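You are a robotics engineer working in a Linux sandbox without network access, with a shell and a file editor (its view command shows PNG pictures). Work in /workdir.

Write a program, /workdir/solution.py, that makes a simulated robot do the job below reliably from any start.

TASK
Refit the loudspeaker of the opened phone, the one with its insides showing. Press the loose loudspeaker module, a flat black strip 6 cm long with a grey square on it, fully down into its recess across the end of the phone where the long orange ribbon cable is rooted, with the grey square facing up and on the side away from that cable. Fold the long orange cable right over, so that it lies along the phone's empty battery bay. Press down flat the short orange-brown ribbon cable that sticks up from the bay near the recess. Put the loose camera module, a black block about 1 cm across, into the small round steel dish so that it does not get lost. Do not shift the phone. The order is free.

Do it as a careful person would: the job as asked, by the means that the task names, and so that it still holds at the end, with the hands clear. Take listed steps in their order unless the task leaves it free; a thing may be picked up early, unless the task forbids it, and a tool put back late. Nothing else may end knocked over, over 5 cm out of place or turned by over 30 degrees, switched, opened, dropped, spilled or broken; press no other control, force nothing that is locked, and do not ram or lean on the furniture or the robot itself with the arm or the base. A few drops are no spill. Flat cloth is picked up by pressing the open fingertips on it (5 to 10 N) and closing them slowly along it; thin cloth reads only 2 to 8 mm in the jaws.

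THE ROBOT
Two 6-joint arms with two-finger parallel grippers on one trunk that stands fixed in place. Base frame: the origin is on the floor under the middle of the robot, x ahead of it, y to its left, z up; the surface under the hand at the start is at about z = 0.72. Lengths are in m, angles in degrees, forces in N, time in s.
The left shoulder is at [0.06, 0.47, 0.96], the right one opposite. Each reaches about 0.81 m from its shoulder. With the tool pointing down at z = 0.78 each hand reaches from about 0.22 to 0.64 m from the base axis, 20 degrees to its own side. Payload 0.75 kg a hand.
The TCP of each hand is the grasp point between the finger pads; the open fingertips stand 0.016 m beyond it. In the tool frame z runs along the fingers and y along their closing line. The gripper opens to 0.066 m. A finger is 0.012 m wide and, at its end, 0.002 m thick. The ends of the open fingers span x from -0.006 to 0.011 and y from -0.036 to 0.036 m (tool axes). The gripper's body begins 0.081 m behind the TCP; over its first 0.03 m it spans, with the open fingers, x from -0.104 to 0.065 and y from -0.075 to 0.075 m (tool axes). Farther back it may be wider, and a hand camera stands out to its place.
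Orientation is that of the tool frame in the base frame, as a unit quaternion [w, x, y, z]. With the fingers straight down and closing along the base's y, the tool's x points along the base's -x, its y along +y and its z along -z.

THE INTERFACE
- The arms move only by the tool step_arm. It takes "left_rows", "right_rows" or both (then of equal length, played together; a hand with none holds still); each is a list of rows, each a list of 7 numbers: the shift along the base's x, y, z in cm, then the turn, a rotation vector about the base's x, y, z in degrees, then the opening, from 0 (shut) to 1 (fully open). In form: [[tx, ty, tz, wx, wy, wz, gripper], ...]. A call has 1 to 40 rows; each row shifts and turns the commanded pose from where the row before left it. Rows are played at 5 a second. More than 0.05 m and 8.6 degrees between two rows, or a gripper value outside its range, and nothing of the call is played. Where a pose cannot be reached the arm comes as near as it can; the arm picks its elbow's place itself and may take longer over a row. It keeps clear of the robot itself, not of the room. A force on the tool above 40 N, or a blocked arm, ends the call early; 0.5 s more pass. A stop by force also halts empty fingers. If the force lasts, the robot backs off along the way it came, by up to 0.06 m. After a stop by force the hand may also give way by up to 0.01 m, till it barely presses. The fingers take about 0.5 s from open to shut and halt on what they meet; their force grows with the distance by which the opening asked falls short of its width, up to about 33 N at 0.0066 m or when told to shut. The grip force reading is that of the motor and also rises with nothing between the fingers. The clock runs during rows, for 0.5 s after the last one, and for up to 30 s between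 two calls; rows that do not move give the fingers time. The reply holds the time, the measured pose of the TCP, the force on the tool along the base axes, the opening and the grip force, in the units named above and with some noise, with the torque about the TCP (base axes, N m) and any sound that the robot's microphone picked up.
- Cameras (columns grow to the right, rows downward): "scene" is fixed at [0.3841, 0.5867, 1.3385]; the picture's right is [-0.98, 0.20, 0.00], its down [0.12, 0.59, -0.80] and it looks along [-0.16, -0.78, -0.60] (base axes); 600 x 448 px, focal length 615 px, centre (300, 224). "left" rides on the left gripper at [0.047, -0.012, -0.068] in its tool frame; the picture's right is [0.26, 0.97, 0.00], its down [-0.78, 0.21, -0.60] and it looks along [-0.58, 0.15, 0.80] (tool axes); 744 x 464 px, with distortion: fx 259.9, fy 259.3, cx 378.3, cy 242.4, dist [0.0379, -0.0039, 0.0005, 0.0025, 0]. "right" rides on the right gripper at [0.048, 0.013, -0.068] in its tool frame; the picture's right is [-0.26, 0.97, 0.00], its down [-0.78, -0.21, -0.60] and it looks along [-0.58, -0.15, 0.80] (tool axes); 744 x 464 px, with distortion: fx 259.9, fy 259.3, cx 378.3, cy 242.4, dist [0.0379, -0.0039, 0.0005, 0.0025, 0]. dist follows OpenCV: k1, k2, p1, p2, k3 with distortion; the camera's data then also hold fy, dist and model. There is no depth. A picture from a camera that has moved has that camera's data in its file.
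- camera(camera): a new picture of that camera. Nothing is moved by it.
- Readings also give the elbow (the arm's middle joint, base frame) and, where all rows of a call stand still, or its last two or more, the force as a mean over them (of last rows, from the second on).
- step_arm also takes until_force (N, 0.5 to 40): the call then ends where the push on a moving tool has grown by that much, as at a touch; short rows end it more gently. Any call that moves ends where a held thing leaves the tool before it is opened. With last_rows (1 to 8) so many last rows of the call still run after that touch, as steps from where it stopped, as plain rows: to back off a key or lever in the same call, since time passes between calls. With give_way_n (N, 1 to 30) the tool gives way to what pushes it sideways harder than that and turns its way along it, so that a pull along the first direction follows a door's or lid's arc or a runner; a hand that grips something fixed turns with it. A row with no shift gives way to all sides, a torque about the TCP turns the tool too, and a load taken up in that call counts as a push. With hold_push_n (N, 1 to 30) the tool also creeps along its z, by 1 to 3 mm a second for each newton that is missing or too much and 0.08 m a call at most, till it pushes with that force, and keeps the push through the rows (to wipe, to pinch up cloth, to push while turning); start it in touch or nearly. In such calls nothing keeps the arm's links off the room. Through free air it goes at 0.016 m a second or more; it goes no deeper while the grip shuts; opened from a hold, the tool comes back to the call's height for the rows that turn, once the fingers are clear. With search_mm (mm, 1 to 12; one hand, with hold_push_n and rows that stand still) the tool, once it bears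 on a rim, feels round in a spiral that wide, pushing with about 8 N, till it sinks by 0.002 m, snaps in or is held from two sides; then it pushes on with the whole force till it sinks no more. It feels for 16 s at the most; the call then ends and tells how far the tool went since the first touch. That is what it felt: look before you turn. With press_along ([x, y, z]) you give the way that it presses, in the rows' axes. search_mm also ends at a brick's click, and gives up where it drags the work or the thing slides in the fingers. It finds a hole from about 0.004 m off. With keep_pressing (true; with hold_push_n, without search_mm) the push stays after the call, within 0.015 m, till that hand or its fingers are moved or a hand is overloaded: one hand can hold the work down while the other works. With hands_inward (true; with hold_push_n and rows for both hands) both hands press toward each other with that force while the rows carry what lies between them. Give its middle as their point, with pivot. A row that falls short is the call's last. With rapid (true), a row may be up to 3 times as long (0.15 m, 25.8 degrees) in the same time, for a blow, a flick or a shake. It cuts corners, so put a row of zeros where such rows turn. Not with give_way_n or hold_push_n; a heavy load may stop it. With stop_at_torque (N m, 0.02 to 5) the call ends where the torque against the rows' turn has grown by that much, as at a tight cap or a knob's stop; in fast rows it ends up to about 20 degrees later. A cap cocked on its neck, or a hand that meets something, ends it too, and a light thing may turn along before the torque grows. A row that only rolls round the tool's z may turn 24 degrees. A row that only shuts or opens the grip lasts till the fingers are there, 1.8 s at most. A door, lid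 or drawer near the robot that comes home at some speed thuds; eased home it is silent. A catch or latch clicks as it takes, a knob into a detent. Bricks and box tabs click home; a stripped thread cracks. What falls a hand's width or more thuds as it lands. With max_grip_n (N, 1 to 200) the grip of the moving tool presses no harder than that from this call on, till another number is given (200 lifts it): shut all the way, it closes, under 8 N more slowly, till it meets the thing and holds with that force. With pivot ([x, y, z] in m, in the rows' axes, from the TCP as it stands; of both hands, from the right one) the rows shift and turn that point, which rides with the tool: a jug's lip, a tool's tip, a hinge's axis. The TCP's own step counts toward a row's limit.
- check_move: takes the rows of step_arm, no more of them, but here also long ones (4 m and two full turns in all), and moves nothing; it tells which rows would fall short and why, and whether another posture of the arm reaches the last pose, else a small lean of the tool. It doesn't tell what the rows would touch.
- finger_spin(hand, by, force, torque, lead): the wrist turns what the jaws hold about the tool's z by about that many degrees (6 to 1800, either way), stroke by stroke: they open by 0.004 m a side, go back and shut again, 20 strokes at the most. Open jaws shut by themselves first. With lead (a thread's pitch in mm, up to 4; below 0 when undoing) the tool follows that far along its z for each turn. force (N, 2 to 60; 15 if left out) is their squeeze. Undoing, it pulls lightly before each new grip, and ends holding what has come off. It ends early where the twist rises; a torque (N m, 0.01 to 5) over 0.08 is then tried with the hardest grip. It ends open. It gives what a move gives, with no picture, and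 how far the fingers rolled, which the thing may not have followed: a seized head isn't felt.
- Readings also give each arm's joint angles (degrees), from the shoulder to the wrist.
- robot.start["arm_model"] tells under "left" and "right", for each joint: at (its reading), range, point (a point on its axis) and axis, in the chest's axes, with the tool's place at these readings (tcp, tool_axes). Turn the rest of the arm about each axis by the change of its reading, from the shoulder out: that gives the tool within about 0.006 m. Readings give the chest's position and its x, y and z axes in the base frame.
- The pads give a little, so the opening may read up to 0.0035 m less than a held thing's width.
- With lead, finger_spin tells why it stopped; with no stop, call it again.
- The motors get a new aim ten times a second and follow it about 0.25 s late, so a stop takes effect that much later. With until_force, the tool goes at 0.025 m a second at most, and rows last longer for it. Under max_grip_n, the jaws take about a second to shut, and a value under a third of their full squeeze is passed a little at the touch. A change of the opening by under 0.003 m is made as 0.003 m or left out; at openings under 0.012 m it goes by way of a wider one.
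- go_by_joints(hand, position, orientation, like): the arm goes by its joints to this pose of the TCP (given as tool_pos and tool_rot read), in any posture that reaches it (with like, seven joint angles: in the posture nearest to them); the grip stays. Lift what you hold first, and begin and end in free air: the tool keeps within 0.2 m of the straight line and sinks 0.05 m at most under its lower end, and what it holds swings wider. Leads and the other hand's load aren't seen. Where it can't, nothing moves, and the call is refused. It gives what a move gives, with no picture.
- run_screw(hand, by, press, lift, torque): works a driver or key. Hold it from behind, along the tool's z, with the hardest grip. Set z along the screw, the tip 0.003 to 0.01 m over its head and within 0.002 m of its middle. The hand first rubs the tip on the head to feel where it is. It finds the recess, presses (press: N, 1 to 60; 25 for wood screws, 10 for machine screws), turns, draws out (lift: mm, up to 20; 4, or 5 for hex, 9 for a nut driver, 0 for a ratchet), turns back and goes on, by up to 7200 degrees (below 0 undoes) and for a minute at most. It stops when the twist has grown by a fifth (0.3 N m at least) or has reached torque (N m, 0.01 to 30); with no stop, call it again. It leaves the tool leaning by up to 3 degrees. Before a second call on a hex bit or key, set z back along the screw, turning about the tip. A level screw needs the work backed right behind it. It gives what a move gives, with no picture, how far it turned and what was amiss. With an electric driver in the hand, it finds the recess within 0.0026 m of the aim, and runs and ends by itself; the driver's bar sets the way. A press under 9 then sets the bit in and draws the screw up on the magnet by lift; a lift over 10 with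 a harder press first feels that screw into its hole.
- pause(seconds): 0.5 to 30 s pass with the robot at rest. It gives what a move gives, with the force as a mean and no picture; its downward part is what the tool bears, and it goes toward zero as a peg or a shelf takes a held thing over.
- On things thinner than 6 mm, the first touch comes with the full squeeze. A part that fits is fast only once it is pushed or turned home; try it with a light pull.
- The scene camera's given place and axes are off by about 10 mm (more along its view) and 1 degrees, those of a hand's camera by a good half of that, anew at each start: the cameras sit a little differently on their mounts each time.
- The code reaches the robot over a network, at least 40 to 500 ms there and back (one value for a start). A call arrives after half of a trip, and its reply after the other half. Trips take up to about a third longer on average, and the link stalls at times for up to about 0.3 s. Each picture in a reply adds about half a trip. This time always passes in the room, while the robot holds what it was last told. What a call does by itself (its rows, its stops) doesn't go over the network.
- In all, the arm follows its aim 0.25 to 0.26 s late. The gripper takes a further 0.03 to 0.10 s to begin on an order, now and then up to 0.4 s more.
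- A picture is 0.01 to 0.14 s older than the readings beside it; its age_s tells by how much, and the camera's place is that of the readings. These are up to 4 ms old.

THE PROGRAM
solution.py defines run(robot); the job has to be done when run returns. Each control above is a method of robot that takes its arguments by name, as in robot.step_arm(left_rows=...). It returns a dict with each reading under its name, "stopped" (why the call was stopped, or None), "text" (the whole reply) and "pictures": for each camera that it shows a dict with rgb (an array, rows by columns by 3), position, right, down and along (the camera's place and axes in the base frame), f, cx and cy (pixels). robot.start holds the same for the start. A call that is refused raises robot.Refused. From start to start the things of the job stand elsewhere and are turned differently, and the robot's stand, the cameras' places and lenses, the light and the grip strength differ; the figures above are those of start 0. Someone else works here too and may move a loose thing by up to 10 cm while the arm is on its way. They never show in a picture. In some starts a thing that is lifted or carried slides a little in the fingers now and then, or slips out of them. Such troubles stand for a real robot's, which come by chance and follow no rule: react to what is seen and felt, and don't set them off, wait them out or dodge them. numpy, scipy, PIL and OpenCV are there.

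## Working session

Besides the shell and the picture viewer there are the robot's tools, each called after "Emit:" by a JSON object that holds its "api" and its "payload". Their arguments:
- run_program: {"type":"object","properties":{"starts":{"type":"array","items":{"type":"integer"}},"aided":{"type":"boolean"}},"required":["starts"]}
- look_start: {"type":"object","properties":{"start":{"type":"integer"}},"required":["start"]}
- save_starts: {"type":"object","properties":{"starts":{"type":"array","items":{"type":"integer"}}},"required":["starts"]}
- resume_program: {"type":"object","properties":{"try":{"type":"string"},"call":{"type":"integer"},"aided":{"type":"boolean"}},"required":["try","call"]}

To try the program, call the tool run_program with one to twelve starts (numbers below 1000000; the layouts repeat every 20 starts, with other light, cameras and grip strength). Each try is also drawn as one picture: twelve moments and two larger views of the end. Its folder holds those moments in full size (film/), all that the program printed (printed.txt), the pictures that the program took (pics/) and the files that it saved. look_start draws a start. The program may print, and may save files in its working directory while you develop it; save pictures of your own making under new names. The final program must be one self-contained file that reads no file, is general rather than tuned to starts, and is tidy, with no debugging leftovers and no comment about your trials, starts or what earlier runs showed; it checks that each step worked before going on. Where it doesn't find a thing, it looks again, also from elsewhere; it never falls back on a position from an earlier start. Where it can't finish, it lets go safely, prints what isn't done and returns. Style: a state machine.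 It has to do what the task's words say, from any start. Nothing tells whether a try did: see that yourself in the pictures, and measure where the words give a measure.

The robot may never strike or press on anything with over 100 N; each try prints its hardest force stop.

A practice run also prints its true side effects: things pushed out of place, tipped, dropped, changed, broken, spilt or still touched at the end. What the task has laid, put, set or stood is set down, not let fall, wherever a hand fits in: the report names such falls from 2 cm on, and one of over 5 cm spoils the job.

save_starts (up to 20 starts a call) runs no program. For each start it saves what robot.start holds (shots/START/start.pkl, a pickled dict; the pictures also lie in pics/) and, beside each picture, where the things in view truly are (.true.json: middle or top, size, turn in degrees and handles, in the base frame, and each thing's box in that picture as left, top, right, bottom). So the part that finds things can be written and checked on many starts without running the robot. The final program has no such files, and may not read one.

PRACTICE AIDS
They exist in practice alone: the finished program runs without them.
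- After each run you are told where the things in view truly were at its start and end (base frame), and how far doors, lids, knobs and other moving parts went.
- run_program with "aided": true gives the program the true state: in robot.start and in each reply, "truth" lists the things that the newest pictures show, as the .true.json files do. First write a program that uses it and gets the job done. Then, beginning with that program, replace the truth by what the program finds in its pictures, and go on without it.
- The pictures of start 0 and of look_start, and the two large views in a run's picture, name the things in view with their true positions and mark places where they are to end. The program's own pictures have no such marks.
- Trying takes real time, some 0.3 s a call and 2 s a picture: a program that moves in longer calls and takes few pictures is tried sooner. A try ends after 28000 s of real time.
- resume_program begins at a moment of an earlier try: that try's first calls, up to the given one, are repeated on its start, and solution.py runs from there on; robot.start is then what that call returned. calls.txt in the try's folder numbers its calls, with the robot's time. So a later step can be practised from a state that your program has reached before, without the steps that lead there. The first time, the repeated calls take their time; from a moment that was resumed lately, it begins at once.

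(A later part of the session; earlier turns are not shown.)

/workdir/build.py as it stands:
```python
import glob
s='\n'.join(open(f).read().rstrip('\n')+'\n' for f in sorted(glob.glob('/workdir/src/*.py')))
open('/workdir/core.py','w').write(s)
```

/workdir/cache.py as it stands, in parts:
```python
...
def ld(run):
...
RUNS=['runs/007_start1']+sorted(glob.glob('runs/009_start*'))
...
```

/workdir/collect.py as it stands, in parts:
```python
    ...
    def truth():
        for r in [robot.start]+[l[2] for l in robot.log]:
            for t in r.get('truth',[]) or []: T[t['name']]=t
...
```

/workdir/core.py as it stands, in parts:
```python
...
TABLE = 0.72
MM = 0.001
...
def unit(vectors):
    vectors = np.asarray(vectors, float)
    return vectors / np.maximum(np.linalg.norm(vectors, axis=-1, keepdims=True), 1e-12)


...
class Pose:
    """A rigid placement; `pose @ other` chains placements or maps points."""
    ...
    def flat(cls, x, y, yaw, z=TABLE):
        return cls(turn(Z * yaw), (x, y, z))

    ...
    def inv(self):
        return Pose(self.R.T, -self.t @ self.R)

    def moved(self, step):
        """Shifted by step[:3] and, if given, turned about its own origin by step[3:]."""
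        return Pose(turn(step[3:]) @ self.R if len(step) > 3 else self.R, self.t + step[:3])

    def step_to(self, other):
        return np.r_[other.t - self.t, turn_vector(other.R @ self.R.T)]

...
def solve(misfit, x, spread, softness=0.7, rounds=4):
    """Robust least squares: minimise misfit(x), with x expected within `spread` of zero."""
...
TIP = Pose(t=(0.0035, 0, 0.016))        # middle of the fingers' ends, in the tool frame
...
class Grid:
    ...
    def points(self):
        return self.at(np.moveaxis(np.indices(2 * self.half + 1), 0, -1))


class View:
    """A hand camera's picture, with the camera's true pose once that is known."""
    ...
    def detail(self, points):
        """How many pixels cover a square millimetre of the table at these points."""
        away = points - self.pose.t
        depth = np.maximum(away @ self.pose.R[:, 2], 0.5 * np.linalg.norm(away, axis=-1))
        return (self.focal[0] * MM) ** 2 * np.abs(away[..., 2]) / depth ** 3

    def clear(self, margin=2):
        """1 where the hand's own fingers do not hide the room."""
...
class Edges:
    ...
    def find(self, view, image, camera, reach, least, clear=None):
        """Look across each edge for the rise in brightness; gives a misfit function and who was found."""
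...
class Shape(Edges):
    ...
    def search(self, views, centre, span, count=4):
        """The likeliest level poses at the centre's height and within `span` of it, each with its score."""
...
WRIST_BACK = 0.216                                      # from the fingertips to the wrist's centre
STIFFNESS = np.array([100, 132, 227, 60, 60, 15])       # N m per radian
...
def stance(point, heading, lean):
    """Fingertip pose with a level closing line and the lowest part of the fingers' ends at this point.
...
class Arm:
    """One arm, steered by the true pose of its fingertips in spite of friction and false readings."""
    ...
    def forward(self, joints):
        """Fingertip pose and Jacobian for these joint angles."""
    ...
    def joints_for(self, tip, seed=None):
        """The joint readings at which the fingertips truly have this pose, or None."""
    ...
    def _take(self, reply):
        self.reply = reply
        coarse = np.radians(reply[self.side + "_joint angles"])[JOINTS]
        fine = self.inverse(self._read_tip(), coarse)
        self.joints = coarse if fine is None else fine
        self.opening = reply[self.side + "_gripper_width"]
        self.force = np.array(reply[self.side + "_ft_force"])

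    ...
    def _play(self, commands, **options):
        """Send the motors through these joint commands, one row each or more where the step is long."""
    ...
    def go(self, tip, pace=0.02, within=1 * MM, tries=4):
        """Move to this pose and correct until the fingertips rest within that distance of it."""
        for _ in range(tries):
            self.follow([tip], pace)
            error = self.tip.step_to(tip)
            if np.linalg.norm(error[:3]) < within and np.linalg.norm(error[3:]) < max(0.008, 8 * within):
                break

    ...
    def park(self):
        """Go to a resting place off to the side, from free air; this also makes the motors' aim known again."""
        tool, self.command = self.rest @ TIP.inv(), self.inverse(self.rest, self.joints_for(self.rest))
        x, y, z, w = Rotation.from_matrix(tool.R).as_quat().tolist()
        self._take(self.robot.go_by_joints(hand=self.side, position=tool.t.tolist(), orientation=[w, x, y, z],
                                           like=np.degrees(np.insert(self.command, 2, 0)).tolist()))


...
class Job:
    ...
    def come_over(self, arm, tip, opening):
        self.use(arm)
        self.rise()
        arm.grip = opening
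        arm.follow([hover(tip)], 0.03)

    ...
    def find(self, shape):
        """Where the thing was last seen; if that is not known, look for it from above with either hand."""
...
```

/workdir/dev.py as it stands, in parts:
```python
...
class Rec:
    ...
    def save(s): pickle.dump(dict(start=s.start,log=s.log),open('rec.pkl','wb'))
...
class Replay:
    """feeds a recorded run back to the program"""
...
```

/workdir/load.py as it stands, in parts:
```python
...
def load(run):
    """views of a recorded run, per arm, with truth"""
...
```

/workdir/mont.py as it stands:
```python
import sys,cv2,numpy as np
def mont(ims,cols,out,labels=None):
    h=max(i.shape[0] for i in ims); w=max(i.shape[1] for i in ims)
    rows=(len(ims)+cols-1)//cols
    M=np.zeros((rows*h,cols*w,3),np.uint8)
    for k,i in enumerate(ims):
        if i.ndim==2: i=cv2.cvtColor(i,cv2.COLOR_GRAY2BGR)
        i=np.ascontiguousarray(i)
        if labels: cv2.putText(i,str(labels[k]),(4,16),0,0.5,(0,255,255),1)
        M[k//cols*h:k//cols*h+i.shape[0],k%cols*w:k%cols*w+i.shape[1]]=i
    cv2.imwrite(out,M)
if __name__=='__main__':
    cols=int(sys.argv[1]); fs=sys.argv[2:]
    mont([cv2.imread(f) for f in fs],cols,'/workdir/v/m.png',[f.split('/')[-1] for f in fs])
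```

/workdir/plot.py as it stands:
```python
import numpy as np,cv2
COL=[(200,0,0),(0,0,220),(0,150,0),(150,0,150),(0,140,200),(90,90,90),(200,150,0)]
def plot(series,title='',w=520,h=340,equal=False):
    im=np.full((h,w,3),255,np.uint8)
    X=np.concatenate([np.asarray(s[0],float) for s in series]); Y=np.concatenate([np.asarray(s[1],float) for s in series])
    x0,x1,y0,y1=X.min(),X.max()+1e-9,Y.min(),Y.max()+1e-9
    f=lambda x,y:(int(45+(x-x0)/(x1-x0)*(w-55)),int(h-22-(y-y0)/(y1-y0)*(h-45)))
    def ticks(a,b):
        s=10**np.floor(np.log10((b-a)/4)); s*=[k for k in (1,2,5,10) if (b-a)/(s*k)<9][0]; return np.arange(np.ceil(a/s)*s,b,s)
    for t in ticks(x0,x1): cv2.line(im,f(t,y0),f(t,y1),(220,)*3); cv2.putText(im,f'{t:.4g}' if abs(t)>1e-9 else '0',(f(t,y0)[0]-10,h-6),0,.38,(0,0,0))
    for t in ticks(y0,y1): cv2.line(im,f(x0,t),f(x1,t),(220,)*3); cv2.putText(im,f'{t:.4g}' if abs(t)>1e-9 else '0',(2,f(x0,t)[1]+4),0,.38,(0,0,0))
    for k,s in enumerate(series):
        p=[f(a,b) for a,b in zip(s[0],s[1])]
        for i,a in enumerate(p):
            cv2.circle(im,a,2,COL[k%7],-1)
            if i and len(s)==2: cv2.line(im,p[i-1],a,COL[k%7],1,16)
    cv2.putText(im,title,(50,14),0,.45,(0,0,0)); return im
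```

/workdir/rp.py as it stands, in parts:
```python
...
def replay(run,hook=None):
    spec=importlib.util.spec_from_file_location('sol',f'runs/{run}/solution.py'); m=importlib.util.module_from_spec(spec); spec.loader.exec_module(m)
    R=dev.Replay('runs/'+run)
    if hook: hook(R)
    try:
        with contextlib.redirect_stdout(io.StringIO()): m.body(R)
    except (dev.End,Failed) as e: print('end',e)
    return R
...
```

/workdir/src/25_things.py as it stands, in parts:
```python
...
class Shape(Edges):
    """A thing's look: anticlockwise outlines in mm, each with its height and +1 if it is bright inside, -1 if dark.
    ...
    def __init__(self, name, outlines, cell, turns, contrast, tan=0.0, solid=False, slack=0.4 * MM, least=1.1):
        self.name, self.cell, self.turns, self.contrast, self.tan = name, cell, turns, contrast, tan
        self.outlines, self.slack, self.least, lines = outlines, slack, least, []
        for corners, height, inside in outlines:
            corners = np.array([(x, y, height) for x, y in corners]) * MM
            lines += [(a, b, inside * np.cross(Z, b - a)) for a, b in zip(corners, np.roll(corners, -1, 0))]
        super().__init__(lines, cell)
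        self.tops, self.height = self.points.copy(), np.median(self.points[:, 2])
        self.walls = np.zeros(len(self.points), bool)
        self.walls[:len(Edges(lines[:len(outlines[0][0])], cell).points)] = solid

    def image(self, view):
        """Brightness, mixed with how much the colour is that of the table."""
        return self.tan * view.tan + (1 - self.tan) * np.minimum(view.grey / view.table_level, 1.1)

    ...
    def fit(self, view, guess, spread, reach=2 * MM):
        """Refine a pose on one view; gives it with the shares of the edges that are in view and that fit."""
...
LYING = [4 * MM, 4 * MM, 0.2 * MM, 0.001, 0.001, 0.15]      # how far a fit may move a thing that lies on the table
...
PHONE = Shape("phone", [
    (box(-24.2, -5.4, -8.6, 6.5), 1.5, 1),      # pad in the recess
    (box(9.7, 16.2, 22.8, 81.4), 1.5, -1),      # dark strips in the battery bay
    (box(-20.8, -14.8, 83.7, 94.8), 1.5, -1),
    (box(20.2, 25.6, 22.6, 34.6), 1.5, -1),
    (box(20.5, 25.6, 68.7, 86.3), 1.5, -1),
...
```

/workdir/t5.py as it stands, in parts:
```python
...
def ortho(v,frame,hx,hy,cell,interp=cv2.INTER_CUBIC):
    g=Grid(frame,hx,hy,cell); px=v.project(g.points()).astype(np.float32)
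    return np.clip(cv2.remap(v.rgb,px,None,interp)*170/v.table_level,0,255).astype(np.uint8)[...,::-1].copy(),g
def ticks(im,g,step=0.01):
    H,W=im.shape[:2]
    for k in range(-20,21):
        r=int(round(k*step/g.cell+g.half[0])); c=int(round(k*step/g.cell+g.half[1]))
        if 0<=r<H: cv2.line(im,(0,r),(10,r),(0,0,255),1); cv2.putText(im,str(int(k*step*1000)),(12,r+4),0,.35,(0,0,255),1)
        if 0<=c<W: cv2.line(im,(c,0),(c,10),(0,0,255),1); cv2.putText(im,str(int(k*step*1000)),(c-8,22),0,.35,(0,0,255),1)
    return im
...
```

View /workdir/v/p.png

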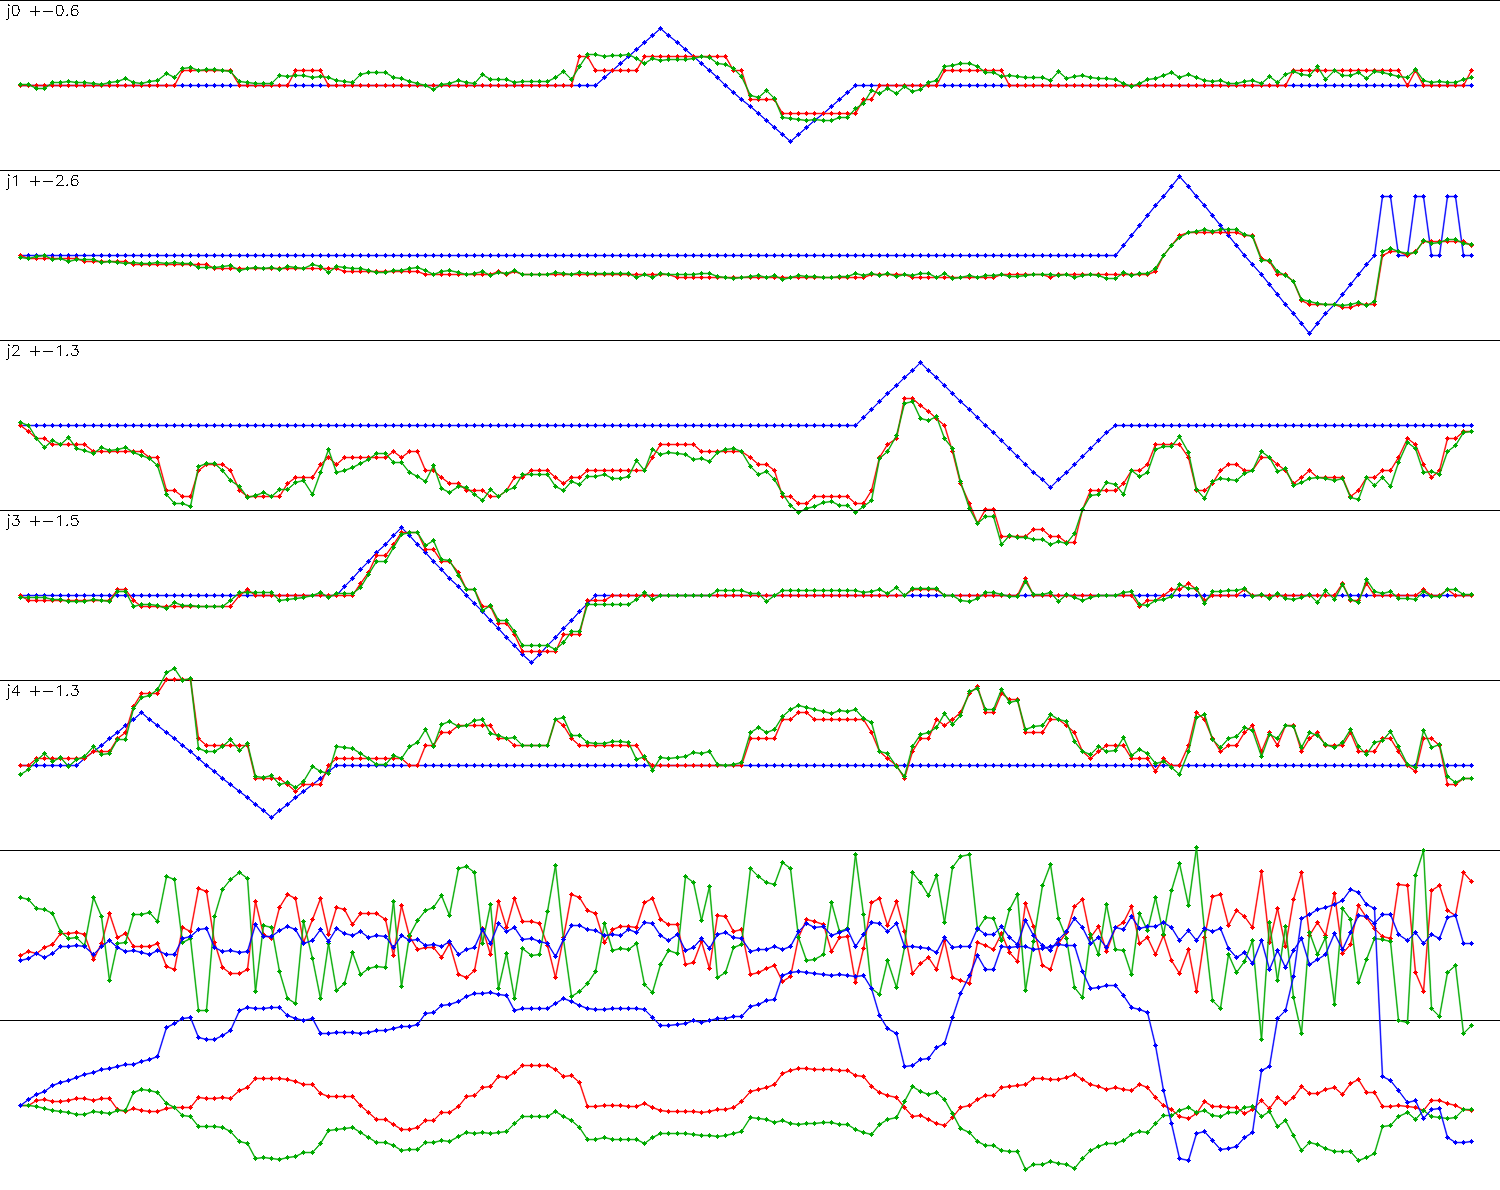

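```bash
cd /workdir
cat t5.py | head -40; cat t11.py; cat load.py cache.py
```

```text
from cache import *
from mont import mont
def ortho(v,frame,hx,hy,cell,interp=cv2.INTER_CUBIC):
    g=Grid(frame,hx,hy,cell); px=v.project(g.points()).astype(np.float32)
    return np.clip(cv2.remap(v.rgb,px,None,interp)*170/v.table_level,0,255).astype(np.uint8)[...,::-1].copy(),g
def ticks(im,g,step=0.01):
    H,W=im.shape[:2]
    for k in range(-20,21):
        r=int(round(k*step/g.cell+g.half[0])); c=int(round(k*step/g.cell+g.half[1]))
        if 0<=r<H: cv2.line(im,(0,r),(10,r),(0,0,255),1); cv2.putText(im,str(int(k*step*1000)),(12,r+4),0,.35,(0,0,255),1)
        if 0<=c<W: cv2.line(im,(c,0),(c,10),(0,0,255),1); cv2.putText(im,str(int(k*step*1000)),(c-8,22),0,.35,(0,0,255),1)
    return im
if __name__=='__main__':
  ims=[]
  for r,side in [('runs/007_start1','right'),('runs/009_start2','left'),('runs/009_start12','right')]:
    arms,views=ld(r)
    v=[v for v in views if v.tag=='phone speaker seat' and v.arm.side==side][0]
    s=v.truth['phone speaker seat']['top']
    # phone frame: x across (toward +x), y along (away from the recess); origin at seat centre
    im,g=ortho(v,Pose.flat(s[0],s[1],np.radians(-2),0.7215)@Pose(t=(0,0.06,0)),0.045,0.085,0.00017); ims.append(ticks(im,g))
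  mont(ims,1,'v/m.png')
from t8 import *
sh={'p':PHONE,'s':SPEAKER,'m':MODULE,'d':DISH}[sys.argv[1]]
data=[]
for r in RUNS:
    arms,views=ld(r)
    for v in views:
        tp=true_pose(v,sh)
        if v.detail(tp.t)<(1.0 if sh is PHONE else 2.0): continue
        P=sh.search([v],tp.t,(0.1,0.1),1)
        if not P or np.linalg.norm(P[0].t-tp.t)>0.012: continue
        p,vis,q=sh.fit(v,P[0],LYING)
        if vis>0.7 and q>0.6:
            for k in ('rgb','red','yellow','wood','light'): delattr(v,k)
            data.append([v,p])
print(len(data))
out=[(np.array(c,float),h,i) for c,h,i in sh.outlines]
for it in range(4):
    S=Shape('x',[(c.tolist(),h,i) for c,h,i in out],sh.cell,1,sh.contrast,sh.tan,sh.walls.any())
    idx=[];oid=[]
    e=0
    for k,(c,h,i) in enumerate(out):
        for a,b in zip(c,np.roll(c,-1,0)):
            n=max(2,round(np.linalg.norm(b-a)*MM/sh.cell)); idx+=[e]*n; oid+=[k]*n; e+=1
    idx=np.array(idx);oid=np.array(oid); A=[];B=[];Q=[]
    for d in data:
        v=d[0]; p,vis,q=S.fit(v,Pose.flat(*d[1].t[:2],d[1].yaw),[4*MM,4*MM,0.2*MM,0.001,0.001,0.15],1*MM); d[1]=p; Q.append(q)
        cam=p.inv()@v.pose; mis,found,_=S.find(v,S.image(v),cam,2,0.2*S.contrast,v.clear()); r=mis(cam); base=S.points.copy()
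        S.points=base+1e-5*S.brighter; jn=(mis(cam)-r)/1e-2
        S.points=base+1e-5*Z*(base[:,2:]>0); jz=(mis(cam)-r)/1e-2; S.points=base
        J=np.zeros((len(r),e+len(out))); J[np.arange(len(r)),idx[found]]=jn; J[np.arange(len(r)),e+oid[found]]=jz
        w=1/np.sqrt(1+(r/0.4)**2); A.append(J*w[:,None]); B.append(r*w)
    A=np.vstack(A);B=np.concatenate(B); x=-np.linalg.solve(A.T@A+np.eye(A.shape[1])*1,A.T@B)
    print(it,'rms',np.sqrt((B**2).mean()).round(3),'q',np.mean(Q).round(3),np.min(Q).round(2)); e0=0; new=[]
    for k,(c,h,i) in enumerate(out):
        n=len(c); N=np.array([i*np.cross(Z,np.r_[unit(b-a),0])[:2] for a,b in zip(c,np.roll(c,-1,0))]); D=(N*c).sum(1)+x[e0:e0+n]; e0+=n
        c2=np.array([np.linalg.solve(N[[j-1,j]].T@N[[j-1,j]]+0.02*np.eye(2),N[[j-1,j]].T@D[[j-1,j]]+0.02*c[j]) for j in range(n)])
        new.append((c2,h+x[e+k],i))
    out=new
for c,h,i in out:
    print(('box',c[[0,1],0].round(1).tolist(),c[[1,2],1].round(1).tolist()) if len(c)==4 else (c.round(1).tolist() if len(c)<20 else np.hypot(*c.T).mean()),round(h,2),i)
from core import *
from dev import *
import pickle,time
def load(run):
    """views of a recorded run, per arm, with truth"""
    R=Replay(run); arms={s:Arm(R,s) for s in ('left','right')}
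    views=[]; T={}
    for t in R.start.get('truth',[]) or []: T[t['name']]=t
    for n,(name,kw,r) in enumerate(R.rec):
        T=dict(T)
        for t in r.get('truth',[]) or []: T[t['name']]=t
        if name=='camera':
            if kw['camera']=='scene': continue
            a=arms[kw['camera']]; R.n=n; v=a.photograph(); v.truth=T; v.call=n+1; v.seen={t['name'] for t in r.get('truth',[]) or []}; views.append(v)
        elif 'left_tool_pos' in r:
            for a in arms.values(): a._take(r)
    try:
        for v,t in zip(views,pickle.load(open(run+'/tags.pkl','rb'))): v.tag=t[1]
    except FileNotFoundError: pass
    return arms,views
from load import *
import os,glob,sys
def ld(run):
    run=run.rstrip('/'); f='/workdir/cache/'+os.path.basename(run)+'.pkl'
    arms,views=load(run)
    if not os.path.exists(f):
        out={}
        t=time.time(); r=calibrate(list(arms.values()),[v for a in arms.values() for v in [v for v in views if v.arm is a][:6]])
        for s,a in arms.items():
            out[s]=(a.mount.R,a.mount.t,a.offsets); print(run,s,np.degrees(a.offsets[:8]).round(2),(a.offsets[8:]*1000).round(1))
        print(r,round(time.time()-t,1))
        pickle.dump(out,open(f,'wb'))
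    for s,(R,t,o) in pickle.load(open(f,'rb')).items(): arms[s].mount=Pose(R,t); arms[s].offsets=o
    for v in views: v.pose=v.arm.modelled(v.joints)@v.arm.mount
    return arms,views
RUNS=['runs/007_start1']+sorted(glob.glob('runs/009_start*'))
if __name__=='__main__':
    os.makedirs('cache',exist_ok=True)
    for r in RUNS[int(sys.argv[1])::2]: ld(r)
```

```bash
cd /workdir && cat > t17.py <<'EOF'
from t5 import *
ims=[]
def phone_of(v):
    s=v.truth['phone speaker seat']['top']
    P=PHONE.search([v],np.array([s[0],s[1],TABLE]),(0.2,0.2),1)
    return PHONE.fit(v,P[0][0],LYING)
for r in ['runs/009_start2','runs/009_start12']:
    arms,views=ld(r)
    for v in [v for v in views if v.tag=='phone speaker seat'][:2]:
        p,vis,q=phone_of(v); print(r,v.call,(p.inv()@v.pose.t*1000).round(0),vis,q)
        im,g=ortho(v,p@Pose(t=(0,0.005,0.007)),0.045,0.025,0.00011); ims.append(ticks(im,g))
mont(ims,4,'v/m.png')
EOF
python3 t17.py
```

```text
runs/009_start2 33 [ 29.  10. 198.] 1.0 0.9892857142857143
runs/009_start2 56 [ 38. -10. 199.] 0.8107142857142857 0.9911894273127754
runs/009_start12 29 [-20. -11. 200.] 0.875 0.9959183673469387
runs/009_start12 51 [-34.  14. 197.] 0.8571428571428571 0.9958333333333333
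```

View /workdir/v/m.png

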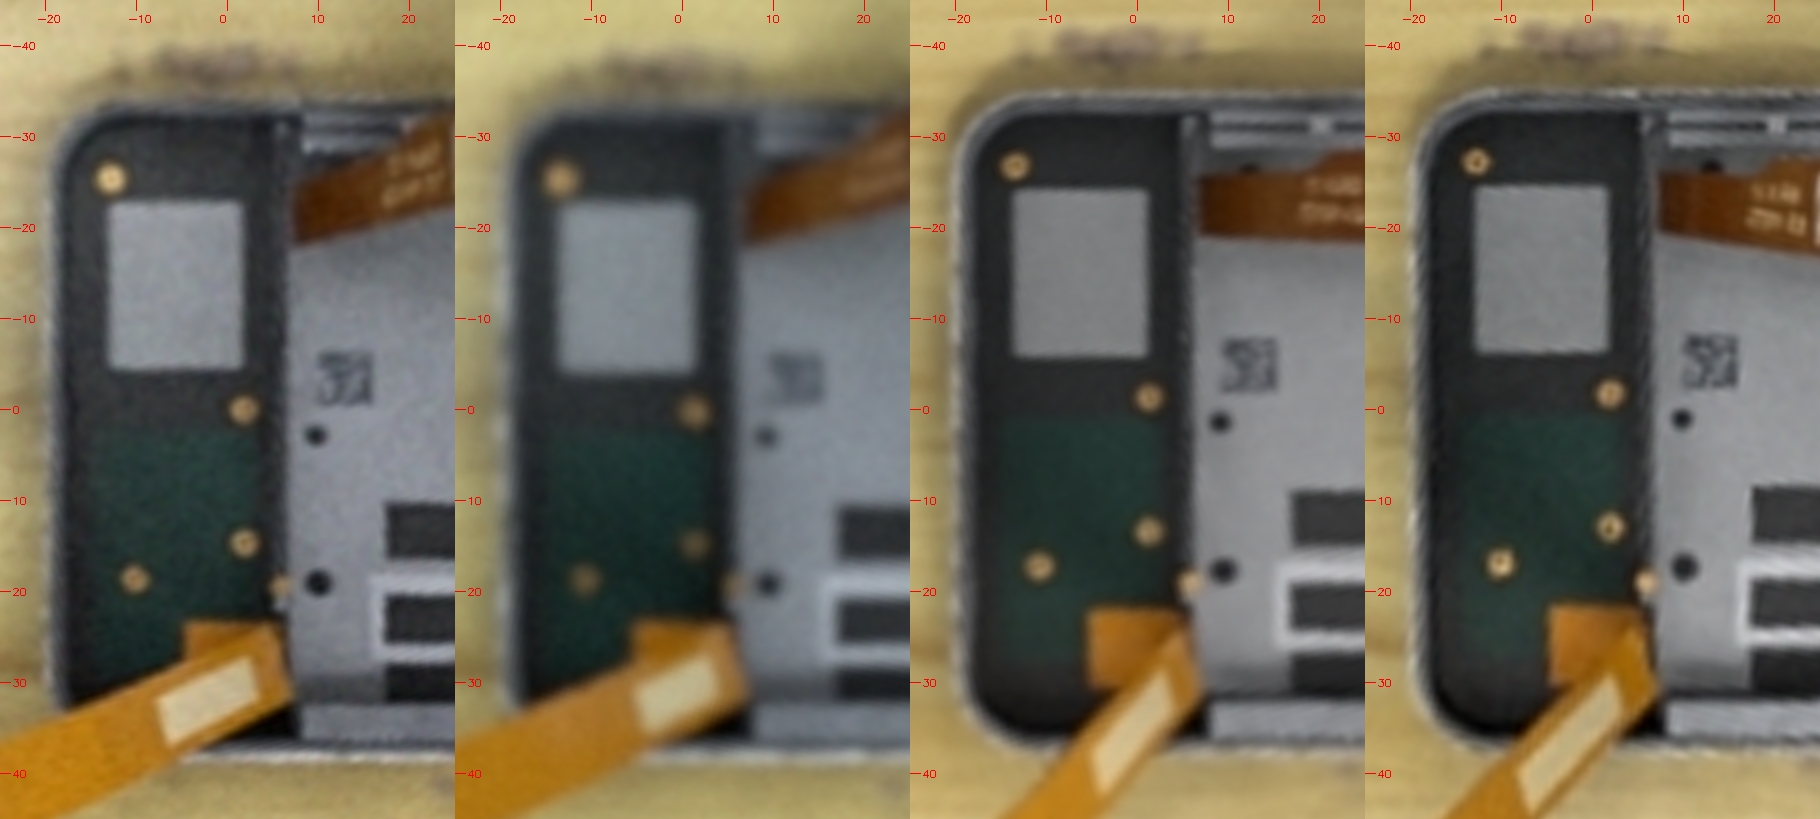

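```bash
cd /workdir && cat > t18.py <<'EOF'
import pickle,numpy as np
from core import *
import dev
from plot import plot
O=pickle.load(open('runs/015_start7/out.pkl','rb')); d=np.degrees
R=dev.Replay('runs/015_start7'); a=Arm(R,'left')
E=[];W=[]
for o in O:
    tip,J=a.forward(o['coarse']); wc=tip@(-Z*WRIST_BACK); Jw=(J[:3]+np.cross(J[3:].T,wc-tip.t).T)[:,:3]
    tau=Jw.T@np.array(o['F'])
    e=(o['coarse']-o['cmd'])[:3]-tau/STIFFNESS[:3]
    E.append(e); W.append(Jw@e*1000)
E=d(np.array(E)); W=np.array(W); W-=W.mean(0); n=np.arange(len(E))
print(E.std(0),W.std(0)); print([np.corrcoef(W[8:-1,k],W[9:,k])[0,1].round(2) for k in range(3)])
cv2.imwrite('v/p.png',np.vstack([plot([(n,E[:,k]-E[:,k].mean())],f'aim error j{k}',1500,250) for k in range(3)]+[plot([(n,W[:,k])],f'wrist centre {k}',1500,200) for k in range(3)]))
EOF
python3 t18.py
```

```text
[0.19040975 0.25411593 0.42361552] [1.68387897 1.13959099 2.27188856]
[np.float64(0.22), np.float64(0.39), np.float64(0.28)]
```

View /workdir/v/p.png

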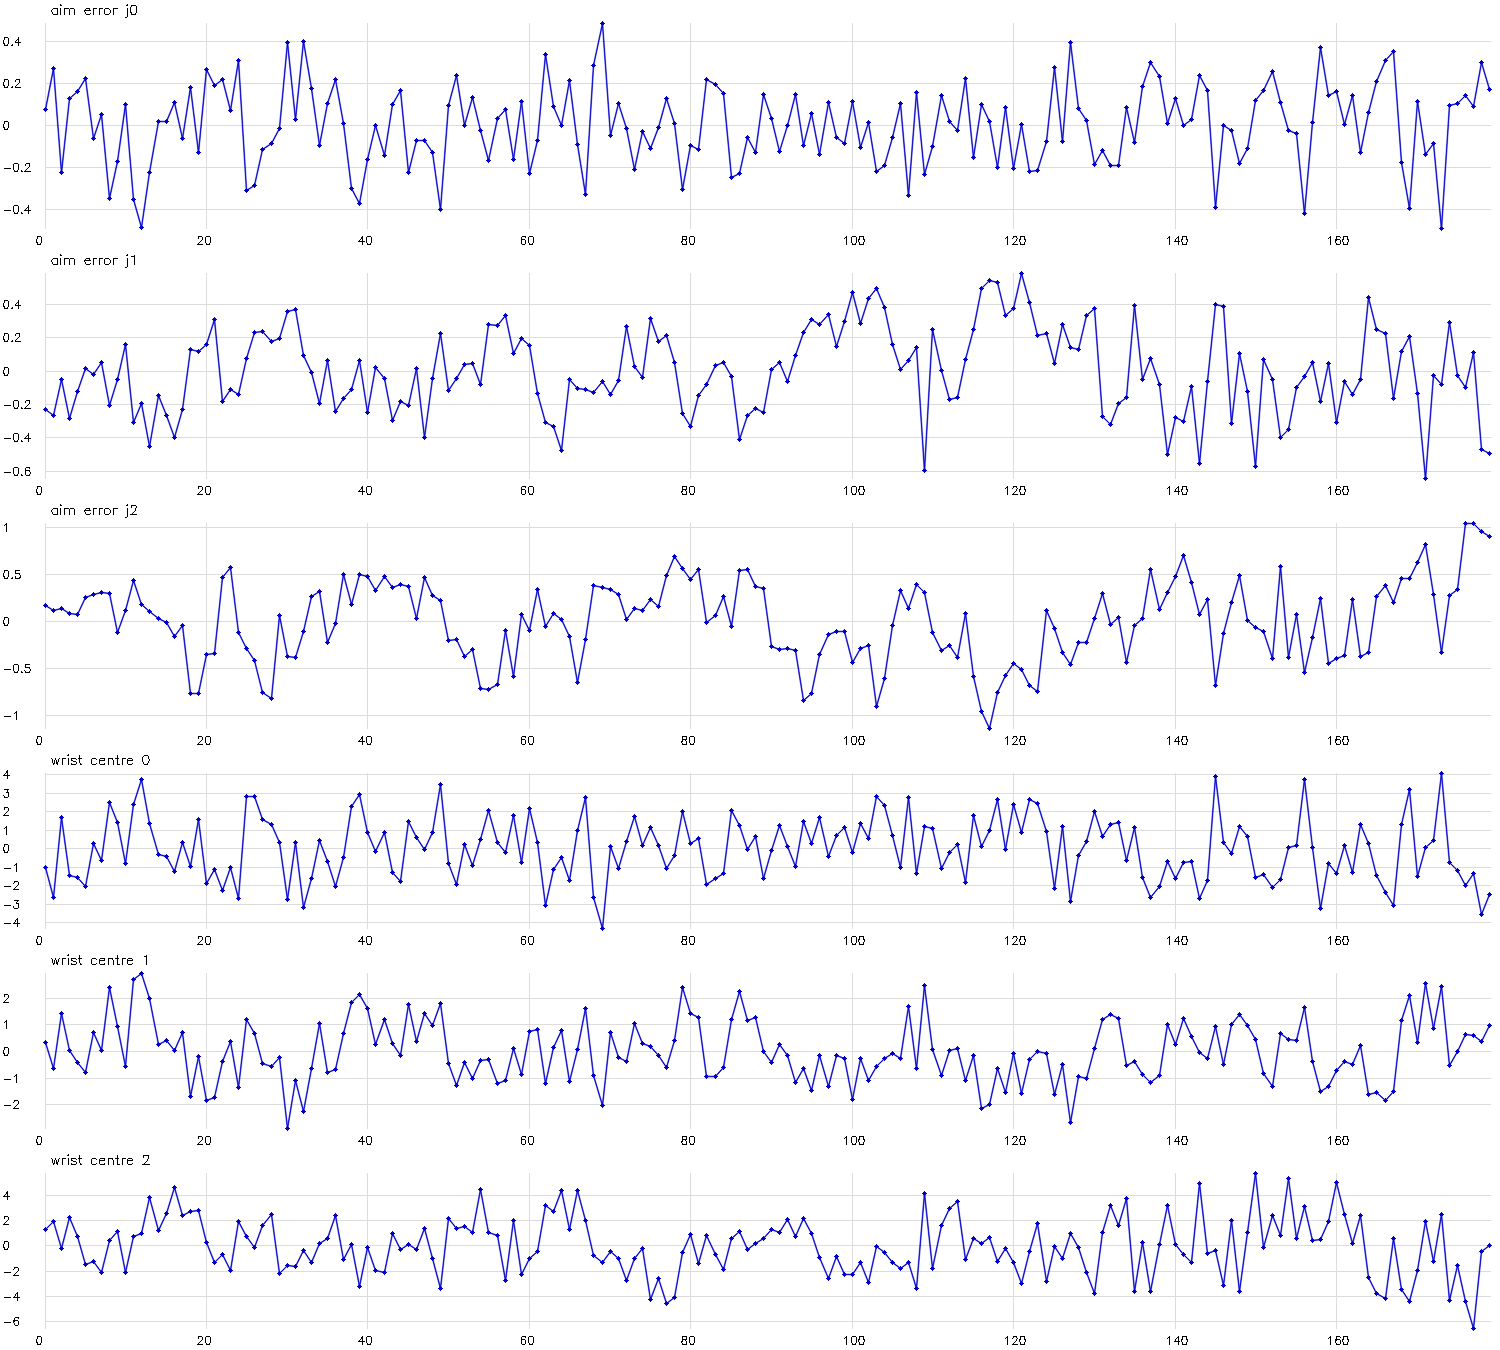

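```bash
cd /workdir && cat > solution.py <<'EOF'
import sys,time; sys.path.insert(0,'/workdir')
from core import *
from dev import *
def run(robot):
    R=Rec(robot)
    try: body(R)
    finally: R.save()
def body(robot):
    J=Job(robot)
    for a in J.arms: a.park()
    arm=J.arms[0]
    out={}
    for name in ('tiny','tiny2','half','half5','half_wait','lateral','joints'):
        pose=stance((0.342,-0.028,0.85),np.radians(-90),np.radians(5))
        J.come_over(arm,pose.moved(np.array([0.05,0.03,0.03])),0.066); arm.go(pose,tries=2)
        goal=arm.joints_for(pose); E=[]
        arm._play([goal-arm.trail[:,0]])
        for k in range(24):
            c=arm.command; miss=goal-arm.joints
            if name=='tiny': arm._play([c+np.radians([0.002,0,0,0,0,0])*(-1)**k])
            if name=='tiny2': arm._play([c+np.radians([0.012,0,0,0,0,0])*(-1)**k])
            if name=='half': arm._play([c+0.5*miss])
            if name=='half_wait': arm._play([c+0.5*miss]*8)
            if name=='half5': arm._play([c+0.5*miss*s for s in np.linspace(0.1,1,10)])
            if name=='lateral':
                e=arm.tip.step_to(pose)[:3]; Jm=arm.forward(arm.joints)[1][:3]
                d=np.zeros(6); d[[3,4]]=np.linalg.solve(Jm[:2][:,[3,4]],e[:2])*0.6; d[1]=0.5*e[2]/Jm[2,1]
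                arm._play([c+d])
            if name=='joints':
                arm.command=c+0.5*miss; tool=arm.forward(arm.command)[0]@TIP.inv()
                x,y,z,w=Rotation.from_matrix(tool.R).as_quat().tolist()
                arm._take(robot.go_by_joints(hand='left',position=tool.t.tolist(),orientation=[w,x,y,z],like=np.degrees(np.insert(arm.command,2,0)).tolist()))
            E.append(np.r_[arm.tip.step_to(pose)[:3]*1000,np.degrees(goal-arm.joints),arm.force,arm.reply['time_s']])
        E=np.array(E); out[name]=E
        print(name,'rms',np.sqrt((E[4:,:3]**2).mean(0)).round(2),'step',np.diff(E[4:,:3],axis=0).std(0).round(2),'F',np.diff(E[4:,9:12],axis=0).std(0).round(1),'dt',round(np.diff(E[:,12]).mean(),2))
    pickle.dump(out,open('out.pkl','wb'))
EOF
```

```text
(no output)
```

Emit:
{"api": "run_program", "payload": {"starts": [7]}}

```text
start 7: the program ran to its end; ended at 304 s after 199 calls; force stops 0; side effects: none; picture: runs/016_start7/film.png
truly, at the start (base frame, m): old loudspeaker module middle [0.487, 0.05, 0.722], turned -90.0 degrees; phone speaker seat top [0.342, -0.028, 0.722], turned -92.0 degrees; wide orange flat cable middle [0.375, -0.025, 0.742], turned to 60.0 degrees (shut 0.0, open 180.0); short brown flat cable middle [0.321, -0.002, 0.738], turned to 52.0 degrees (shut 0.0, open 100.0); front camera module middle [0.415, 0.019, 0.722], turned 119.0 degrees; steel screw dish middle [0.524, -0.124, 0.728], turned 141.0 degrees; wide cable plug middle [0.389, -0.062, 0.791], turned to -11.0 degrees (shut -25.0, open 1.0); fine tweezer leaf middle [0.335, 0.168, 0.724], turned to 8.2 degrees (shut 0.0, open 8.0); fine tweezers middle [0.343, 0.175, 0.724], turned 1.0 degrees; wide cable middle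 middle [0.382, -0.042, 0.768], turned to -7.1 degrees (shut -25.0, open 1.0); opened phone middle [0.346, 0.033, 0.724], turned -92.0 degrees; precision screwdriver middle [0.389, 0.194, 0.726], turned -37.0 degrees; perforated tweezer leaf middle [0.341, 0.207, 0.726], turned to 1.7 degrees (shut 0.0, open 2.0); perforated tweezers middle [0.333, 0.212, 0.723], turned 147.0 degrees; swivel cap middle [0.435, 0.158, 0.728], turned to 0.0 degrees (shut 0.0, open 360.0); ribbed pry tool middle [0.351, 0.235, 0.724], turned 171.0 degrees
truly, at the end (base frame, m): old loudspeaker module middle [0.487, 0.05, 0.722], turned -90.0 degrees; phone speaker seat top [0.342, -0.028, 0.722], turned -92.0 degrees; wide orange flat cable middle [0.375, -0.025, 0.742], turned to 60.0 degrees (shut 0.0, open 180.0); short brown flat cable middle [0.321, -0.002, 0.738], turned to 52.0 degrees (shut 0.0, open 100.0); front camera module middle [0.415, 0.019, 0.722], turned 119.0 degrees; steel screw dish middle [0.524, -0.124, 0.728], turned 141.0 degrees; wide cable plug middle [0.389, -0.062, 0.791], turned to -11.0 degrees (shut -25.0, open 1.0); wide cable middle middle [0.382, -0.042, 0.768], turned to -7.1 degrees (shut -25.0, open 1.0); opened phone middle [0.346, 0.033, 0.724], turned -92.0 degrees; old phone battery lead middle [0.43, -0.065, 0.723], turned to -0.1 degrees (shut -10.0, open 170.0); old phone battery middle [0.408, -0.116, 0.722], turned -136.0 degrees; small steel bracket middle [0.442, 0.07, 0.72], turned -90.0 degrees; old phone battery pull tab middle [0.436, -0.144, 0.722], turned to -9.0 degrees (shut -9.0, open 180.0); fine tweezer leaf middle [0.335, 0.168, 0.724], turned to 8.2 degrees (shut 0.0, open 8.0); fine tweezers middle [0.343, 0.175, 0.724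], turned 1.0 degrees; swivel cap middle [0.435, 0.158, 0.728], turned to 0.0 degrees (shut 0.0, open 360.0)
truly, parts that move: wide orange flat cable turns from 0 (shut) to 180 (open) degrees: 60 at the start, 60 to 60 on the way, 60 at the end; short brown flat cable turns from 0 (shut) to 100 (open) degrees: 52 at the start, 52 to 52 on the way, 52 at the end; wide cable plug turns from -25 (shut) to 1 (open) degrees: -11 at the start, -11 to -11 on the way, -11 at the end; fine tweezer leaf turns from 0 (shut) to 8 (open) degrees: 8.2 at the start, 8.2 to 8.2 on the way, 8.2 at the end; wide cable middle turns from -25 (shut) to 1 (open) degrees: -7.1 at the start, -7.1 to -7.1 on the way, -7.1 at the end; perforated tweezer leaf turns from 0 (shut) to 2 (open) degrees: 1.7 at the start, 1.7 to 1.7 on the way, 1.7 at the end; swivel cap turns from 0 (shut) to 360 (open) degrees: 0 at the start, 0 to 0 on the way, 0 at the end; screen cleaner spray trigger turns from 0 (shut) to 20 (open) degrees: -0 at the start, -0 to -0 on the way, -0 at the end
tiny rms [1.55 0.36 2.05] step [0.04 0.07 0.06] F [0.6 1.  0.8] dt 1.02
tiny2 rms [0.42 0.74 3.42] step [0.06 0.08 0.23] F [3.4 6.  1.2] dt 1.03
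half rms [0.62 1.15 1.49] step [0.49 0.71 1.04] F [5.3 8.8 1.8] dt 1.03
half5 rms [0.71 0.9  2.41] step [0.64 0.9  2.06] F [ 7.7 13.4  2.4] dt 2.82
half_wait rms [0.38 0.55 1.82] step [0.48 0.69 1.33] F [5.7 9.2 2.4] dt 2.42
lateral rms [0.28 0.3  1.07] step [0.22 0.24 0.52] F [ 6.6 10.7  2.5] dt 1.01
joints rms [0.59 0.52 1.19] step [0.35 0.46 0.63] F [5.8 9.7 2.4] dt 1.01
```

```bash
cd /workdir
python3 - <<'EOF'
p='src/25_things.py'; s=open(p).read()
s=s.replace("""            lines += [(a, b, inside * np.cross(Z, b - a)) for a, b in zip(corners, np.roll(corners, -1, 0))]
""","""            ends = np.roll(corners, -1, 0) if len(corners) > 2 else corners[1:]
            lines += [(a, b, inside * np.cross(Z, b - a)) for a, b in zip(corners, ends)]
""")
open(p,'w').write(s)
EOF
python3 build.py; cat > t19.py <<'EOF'
from cache import *
import glob
FREE=[4*MM,4*MM,0.7*MM,0.002,0.002,0.15]
out=[(np.array(c,float),h,i) for c,h,i in PHONE.outlines[:10]]
out+=[(np.array(c,float),h,i) for c,h,i in [([(-24,-13.3),(28,-13.3)],7,-1),([(-33,9),(-33,-5)],7,-1),([(36.5,-5),(36.5,9)],7,-1),([(-16,11.6),(17,11.6)],4,1)]]
f='cache/t19.pkl'
if not os.path.exists(f):
  data=[]
  for r in RUNS+['runs/011_start1','runs/012_start1','runs/014_start7']:
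    arms,views=ld(r)
    for v in views:
        s=v.truth['phone speaker seat']['top']; t=np.array([s[0],s[1],TABLE])
        if v.detail(t)<1.1: continue
        P=PHONE.search([v],t,(0.16,0.16),1)
        if not P or np.linalg.norm(P[0][0].t-t)>0.012: continue
        p,vis,q=PHONE.fit(v,P[0][0],LYING)
        if vis>0.7 and q>0.6:
            v.clear_=v.clear().astype(np.uint8); v.img=PHONE.image(v).astype(np.float16)
            for k in ('rgb','red','yellow','wood','light','tan','grey'): delattr(v,k)
            v.arm=None; v.run=r; data.append([v,p])
  pickle.dump(data,open(f,'wb'))
data=pickle.load(open(f,'rb')); print(len(data))
View.clear=lambda v,m=2: v.clear_.astype(np.float32)
Shape.image=lambda s,v: v.img.astype(np.float32)
sh=PHONE
def edges(c): return list(zip(c,np.roll(c,-1,0) if len(c)>2 else c[1:]))
for it in range(4):
    S=Shape('x',[(c.tolist(),h,i) for c,h,i in out],sh.cell,1,sh.contrast)
    idx=[];oid=[];e=0
    for k,(c,h,i) in enumerate(out):
        for a,b in edges(c):
            n=max(2,round(np.linalg.norm((b*MM-a*MM))/sh.cell)); idx+=[e]*n; oid+=[k]*n; e+=1
    idx=np.array(idx);oid=np.array(oid); A=[];B=[];Q=[];O=[];FV=np.zeros((len(out),2))
    for d in data:
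        v=d[0]; p,vis,q=S.fit(v,Pose.flat(*d[1].t[:2],d[1].yaw),FREE,1*MM); d[1]=p; Q.append(q)
        cam=p.inv()@v.pose; mis,found,visb=S.find(v,S.image(v),cam,2,0.2*S.contrast,v.clear()); r=mis(cam); base=S.points.copy()
        for k in range(len(out)): FV[k]+=found[oid==k].sum(),visb[oid==k].sum()
        S.points=base+1e-5*S.brighter; jn=(mis(cam)-r)/1e-2
        S.points=base+1e-5*Z; jz=(mis(cam)-r)/1e-2; S.points=base
        J=np.zeros((len(r),e+len(out))); J[np.arange(len(r)),idx[found]]=jn; J[np.arange(len(r)),e+oid[found]]=jz
        w=1/np.sqrt(1+(r/0.4)**2); J=J*w[:,None]
        Jp=np.stack([(mis(p.moved(1e-6*u).inv()@v.pose)-r)/1e-6 for u in np.eye(6)],1)*w[:,None]
        M=np.eye(len(r))-Jp@np.linalg.solve(Jp.T@Jp+np.diag((0.3/np.array(FREE))**2),Jp.T)
        A.append(M@J); B.append(M@(r*w)); O.append(np.c_[oid[found],r])
    A=np.vstack(A);B=np.concatenate(B);O=np.vstack(O); prior=np.ones(A.shape[1]); prior[:4]=1e4; prior[e]=1e4
    x=-np.linalg.solve(A.T@A+np.diag(prior),A.T@B)
    print(it,'rms',np.sqrt((B**2).mean()).round(3),'q',np.mean(Q).round(3),np.min(Q).round(2)); e0=0; new=[]
    for k,(c,h,i) in enumerate(out):
        E=edges(c); n=len(E); N=np.array([i*np.cross(Z,np.r_[unit(b-a),0])[:2] for a,b in E]); D=(N*c[:n]).sum(1)+x[e0:e0+n]
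        c2=c+N[0]*x[e0] if n==1 else np.array([np.linalg.solve(N[[j-1,j]].T@N[[j-1,j]]+0.02*np.eye(2),N[[j-1,j]].T@D[[j-1,j]]+0.02*c[j]) for j in range(n)])
        e0+=n; new.append((c2,h+x[e+k],i))
    out=new
for k,(c,h,i) in enumerate(out):
    print(('box',c[[0,1],0].round(1).tolist(),c[[1,2],1].round(1).tolist()) if len(c)==4 else c.round(1).tolist(),round(h,2),i,'found',(FV[k,0]/FV[k,1]).round(2),'mad px',np.median(np.abs(O[O[:,0]==k,1])).round(2))
EOF
time python3 t19.py
```

```text
runs/011_start1 left [ 0.57 -0.38  0.47 -3.17  1.17  0.04  0.41  0.04] [ 3.4 -3.2  0.1  0.1  0.2  0.5]
runs/011_start1 right [ 1.45  0.5  -0.35 -3.52 -0.89  2.25 -0.55 -0.54] [-3.4  3.2  2.7 -0.1 -1.3  1.6]
(np.float64(0.22385910689654662), [128, 136, 163, 159, 179, 160]) 14.9
runs/012_start1 left [ 0.49 -0.18  0.25 -3.11  1.32 -0.08  0.28 -0.02] [ 3.5 -3.8 -1.7  0.1  0.4 -1. ]
runs/012_start1 right [ 1.39 -0.04 -0.16 -3.66 -0.93  2.2  -0.79 -0.22] [-3.5  3.8  2.  -0.1 -1.2  1.5]
(np.float64(0.23354113295941314), [95, 141, 158, 160, 170, 157]) 12.7
runs/014_start7 left [-0.06  0.22  0.77 -1.89  0.12 -2.3   0.12 -0.35] [ 0.1 -0.6  2.   0.3 -0.5 -0.8]
runs/014_start7 right [-0.04  0.66 -0.07  2.27 -1.9  -5.37  0.24 -0.31] [-0.1  0.6  2.7 -1.1 -1.  -0.7]
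(np.float64(0.19545025950269318), [155, 133, 162, 180, 180, 67]) 15.0
108
0 rms 0.185 q 0.915 0.76
1 rms 0.178 q 0.924 0.79
2 rms 0.178 q 0.927 0.78
3 rms 0.177 q 0.934 0.78
('box', [-24.2, -5.4], [-8.6, 6.5]) 1.5 1 found 0.94 mad px 0.11
('box', [9.7, 16.1], [22.7, 80.9]) 1.56 -1 found 1.0 mad px 0.09
('box', [-20.7, -14.7], [83.2, 94.2]) 1.45 -1 found 1.0 mad px 0.1
('box', [20.1, 25.6], [22.5, 34.4]) 1.57 -1 found 0.95 mad px 0.12
('box', [20.4, 25.6], [68.2, 85.8]) 1.52 -1 found 0.92 mad px 0.11
('box', [-12.7, -6.1], [101.5, 120.0]) 5.01 1 found 0.99 mad px 0.12
('box', [-3.2, 9.9], [106.5, 120.5]) 5.07 1 found 1.0 mad px 0.09
('box', [-2.4, 5.1], [98.6, 105.0]) 4.71 1 found 1.0 mad px 0.13
('box', [11.9, 24.4], [100.5, 122.0]) 4.95 1 found 1.0 mad px 0.13
('box', [-29.4, -13.4], [114.9, 121.0]) 5.03 1 found 0.98 mad px 0.09
[[-24.0, -13.7], [28.0, -13.7]] 6.48 -1 found 0.98 mad px 0.29
[[-32.6, 9.0], [-32.6, -5.0]] 6.6 -1 found 0.97 mad px 0.27
[[36.8, -5.0], [36.8, 9.0]] 6.67 -1 found 0.75 mad px 0.87
[[-16.0, 11.7], [17.0, 11.7]] 2.15 1 found 0.94 mad px 0.41
real	2m14.442s
user	2m19.574s
sys	0m4.923s
```

```bash
cd /workdir && sed -i 's/prior\[:4\]=1e4; prior\[e\]=1e4/prior[:40]=1e6; prior[e:e+10]=1e6/; s/FREE=\[4\*MM,4\*MM,0.7\*MM,0.002,0.002,0.15\]/FREE=[4*MM,4*MM,0.3*MM,0.0015,0.0015,0.15]/' t19.py && time python3 t19.py | tail -8
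```

```text
('box', [-3.3, 9.9], [107.2, 121.3]) 5.1 1 found 1.0 mad px 0.1
('box', [-2.5, 5.1], [99.3, 105.6]) 4.8 1 found 1.0 mad px 0.13
('box', [11.9, 24.5], [101.2, 122.9]) 4.9 1 found 1.0 mad px 0.13
('box', [-29.6, -13.5], [115.6, 121.8]) 5.1 1 found 0.98 mad px 0.11
[[-24.0, -13.8], [28.0, -13.8]] 6.53 -1 found 0.98 mad px 0.28
[[-32.8, 9.0], [-32.8, -5.0]] 6.66 -1 found 0.97 mad px 0.29
[[37.0, -5.0], [37.0, 9.0]] 6.58 -1 found 0.75 mad px 0.9
[[-16.0, 11.7], [17.0, 11.7]] 2.48 1 found 0.88 mad px 0.49
real	0m4.776s
user	0m9.188s
sys	0m0.185s
```

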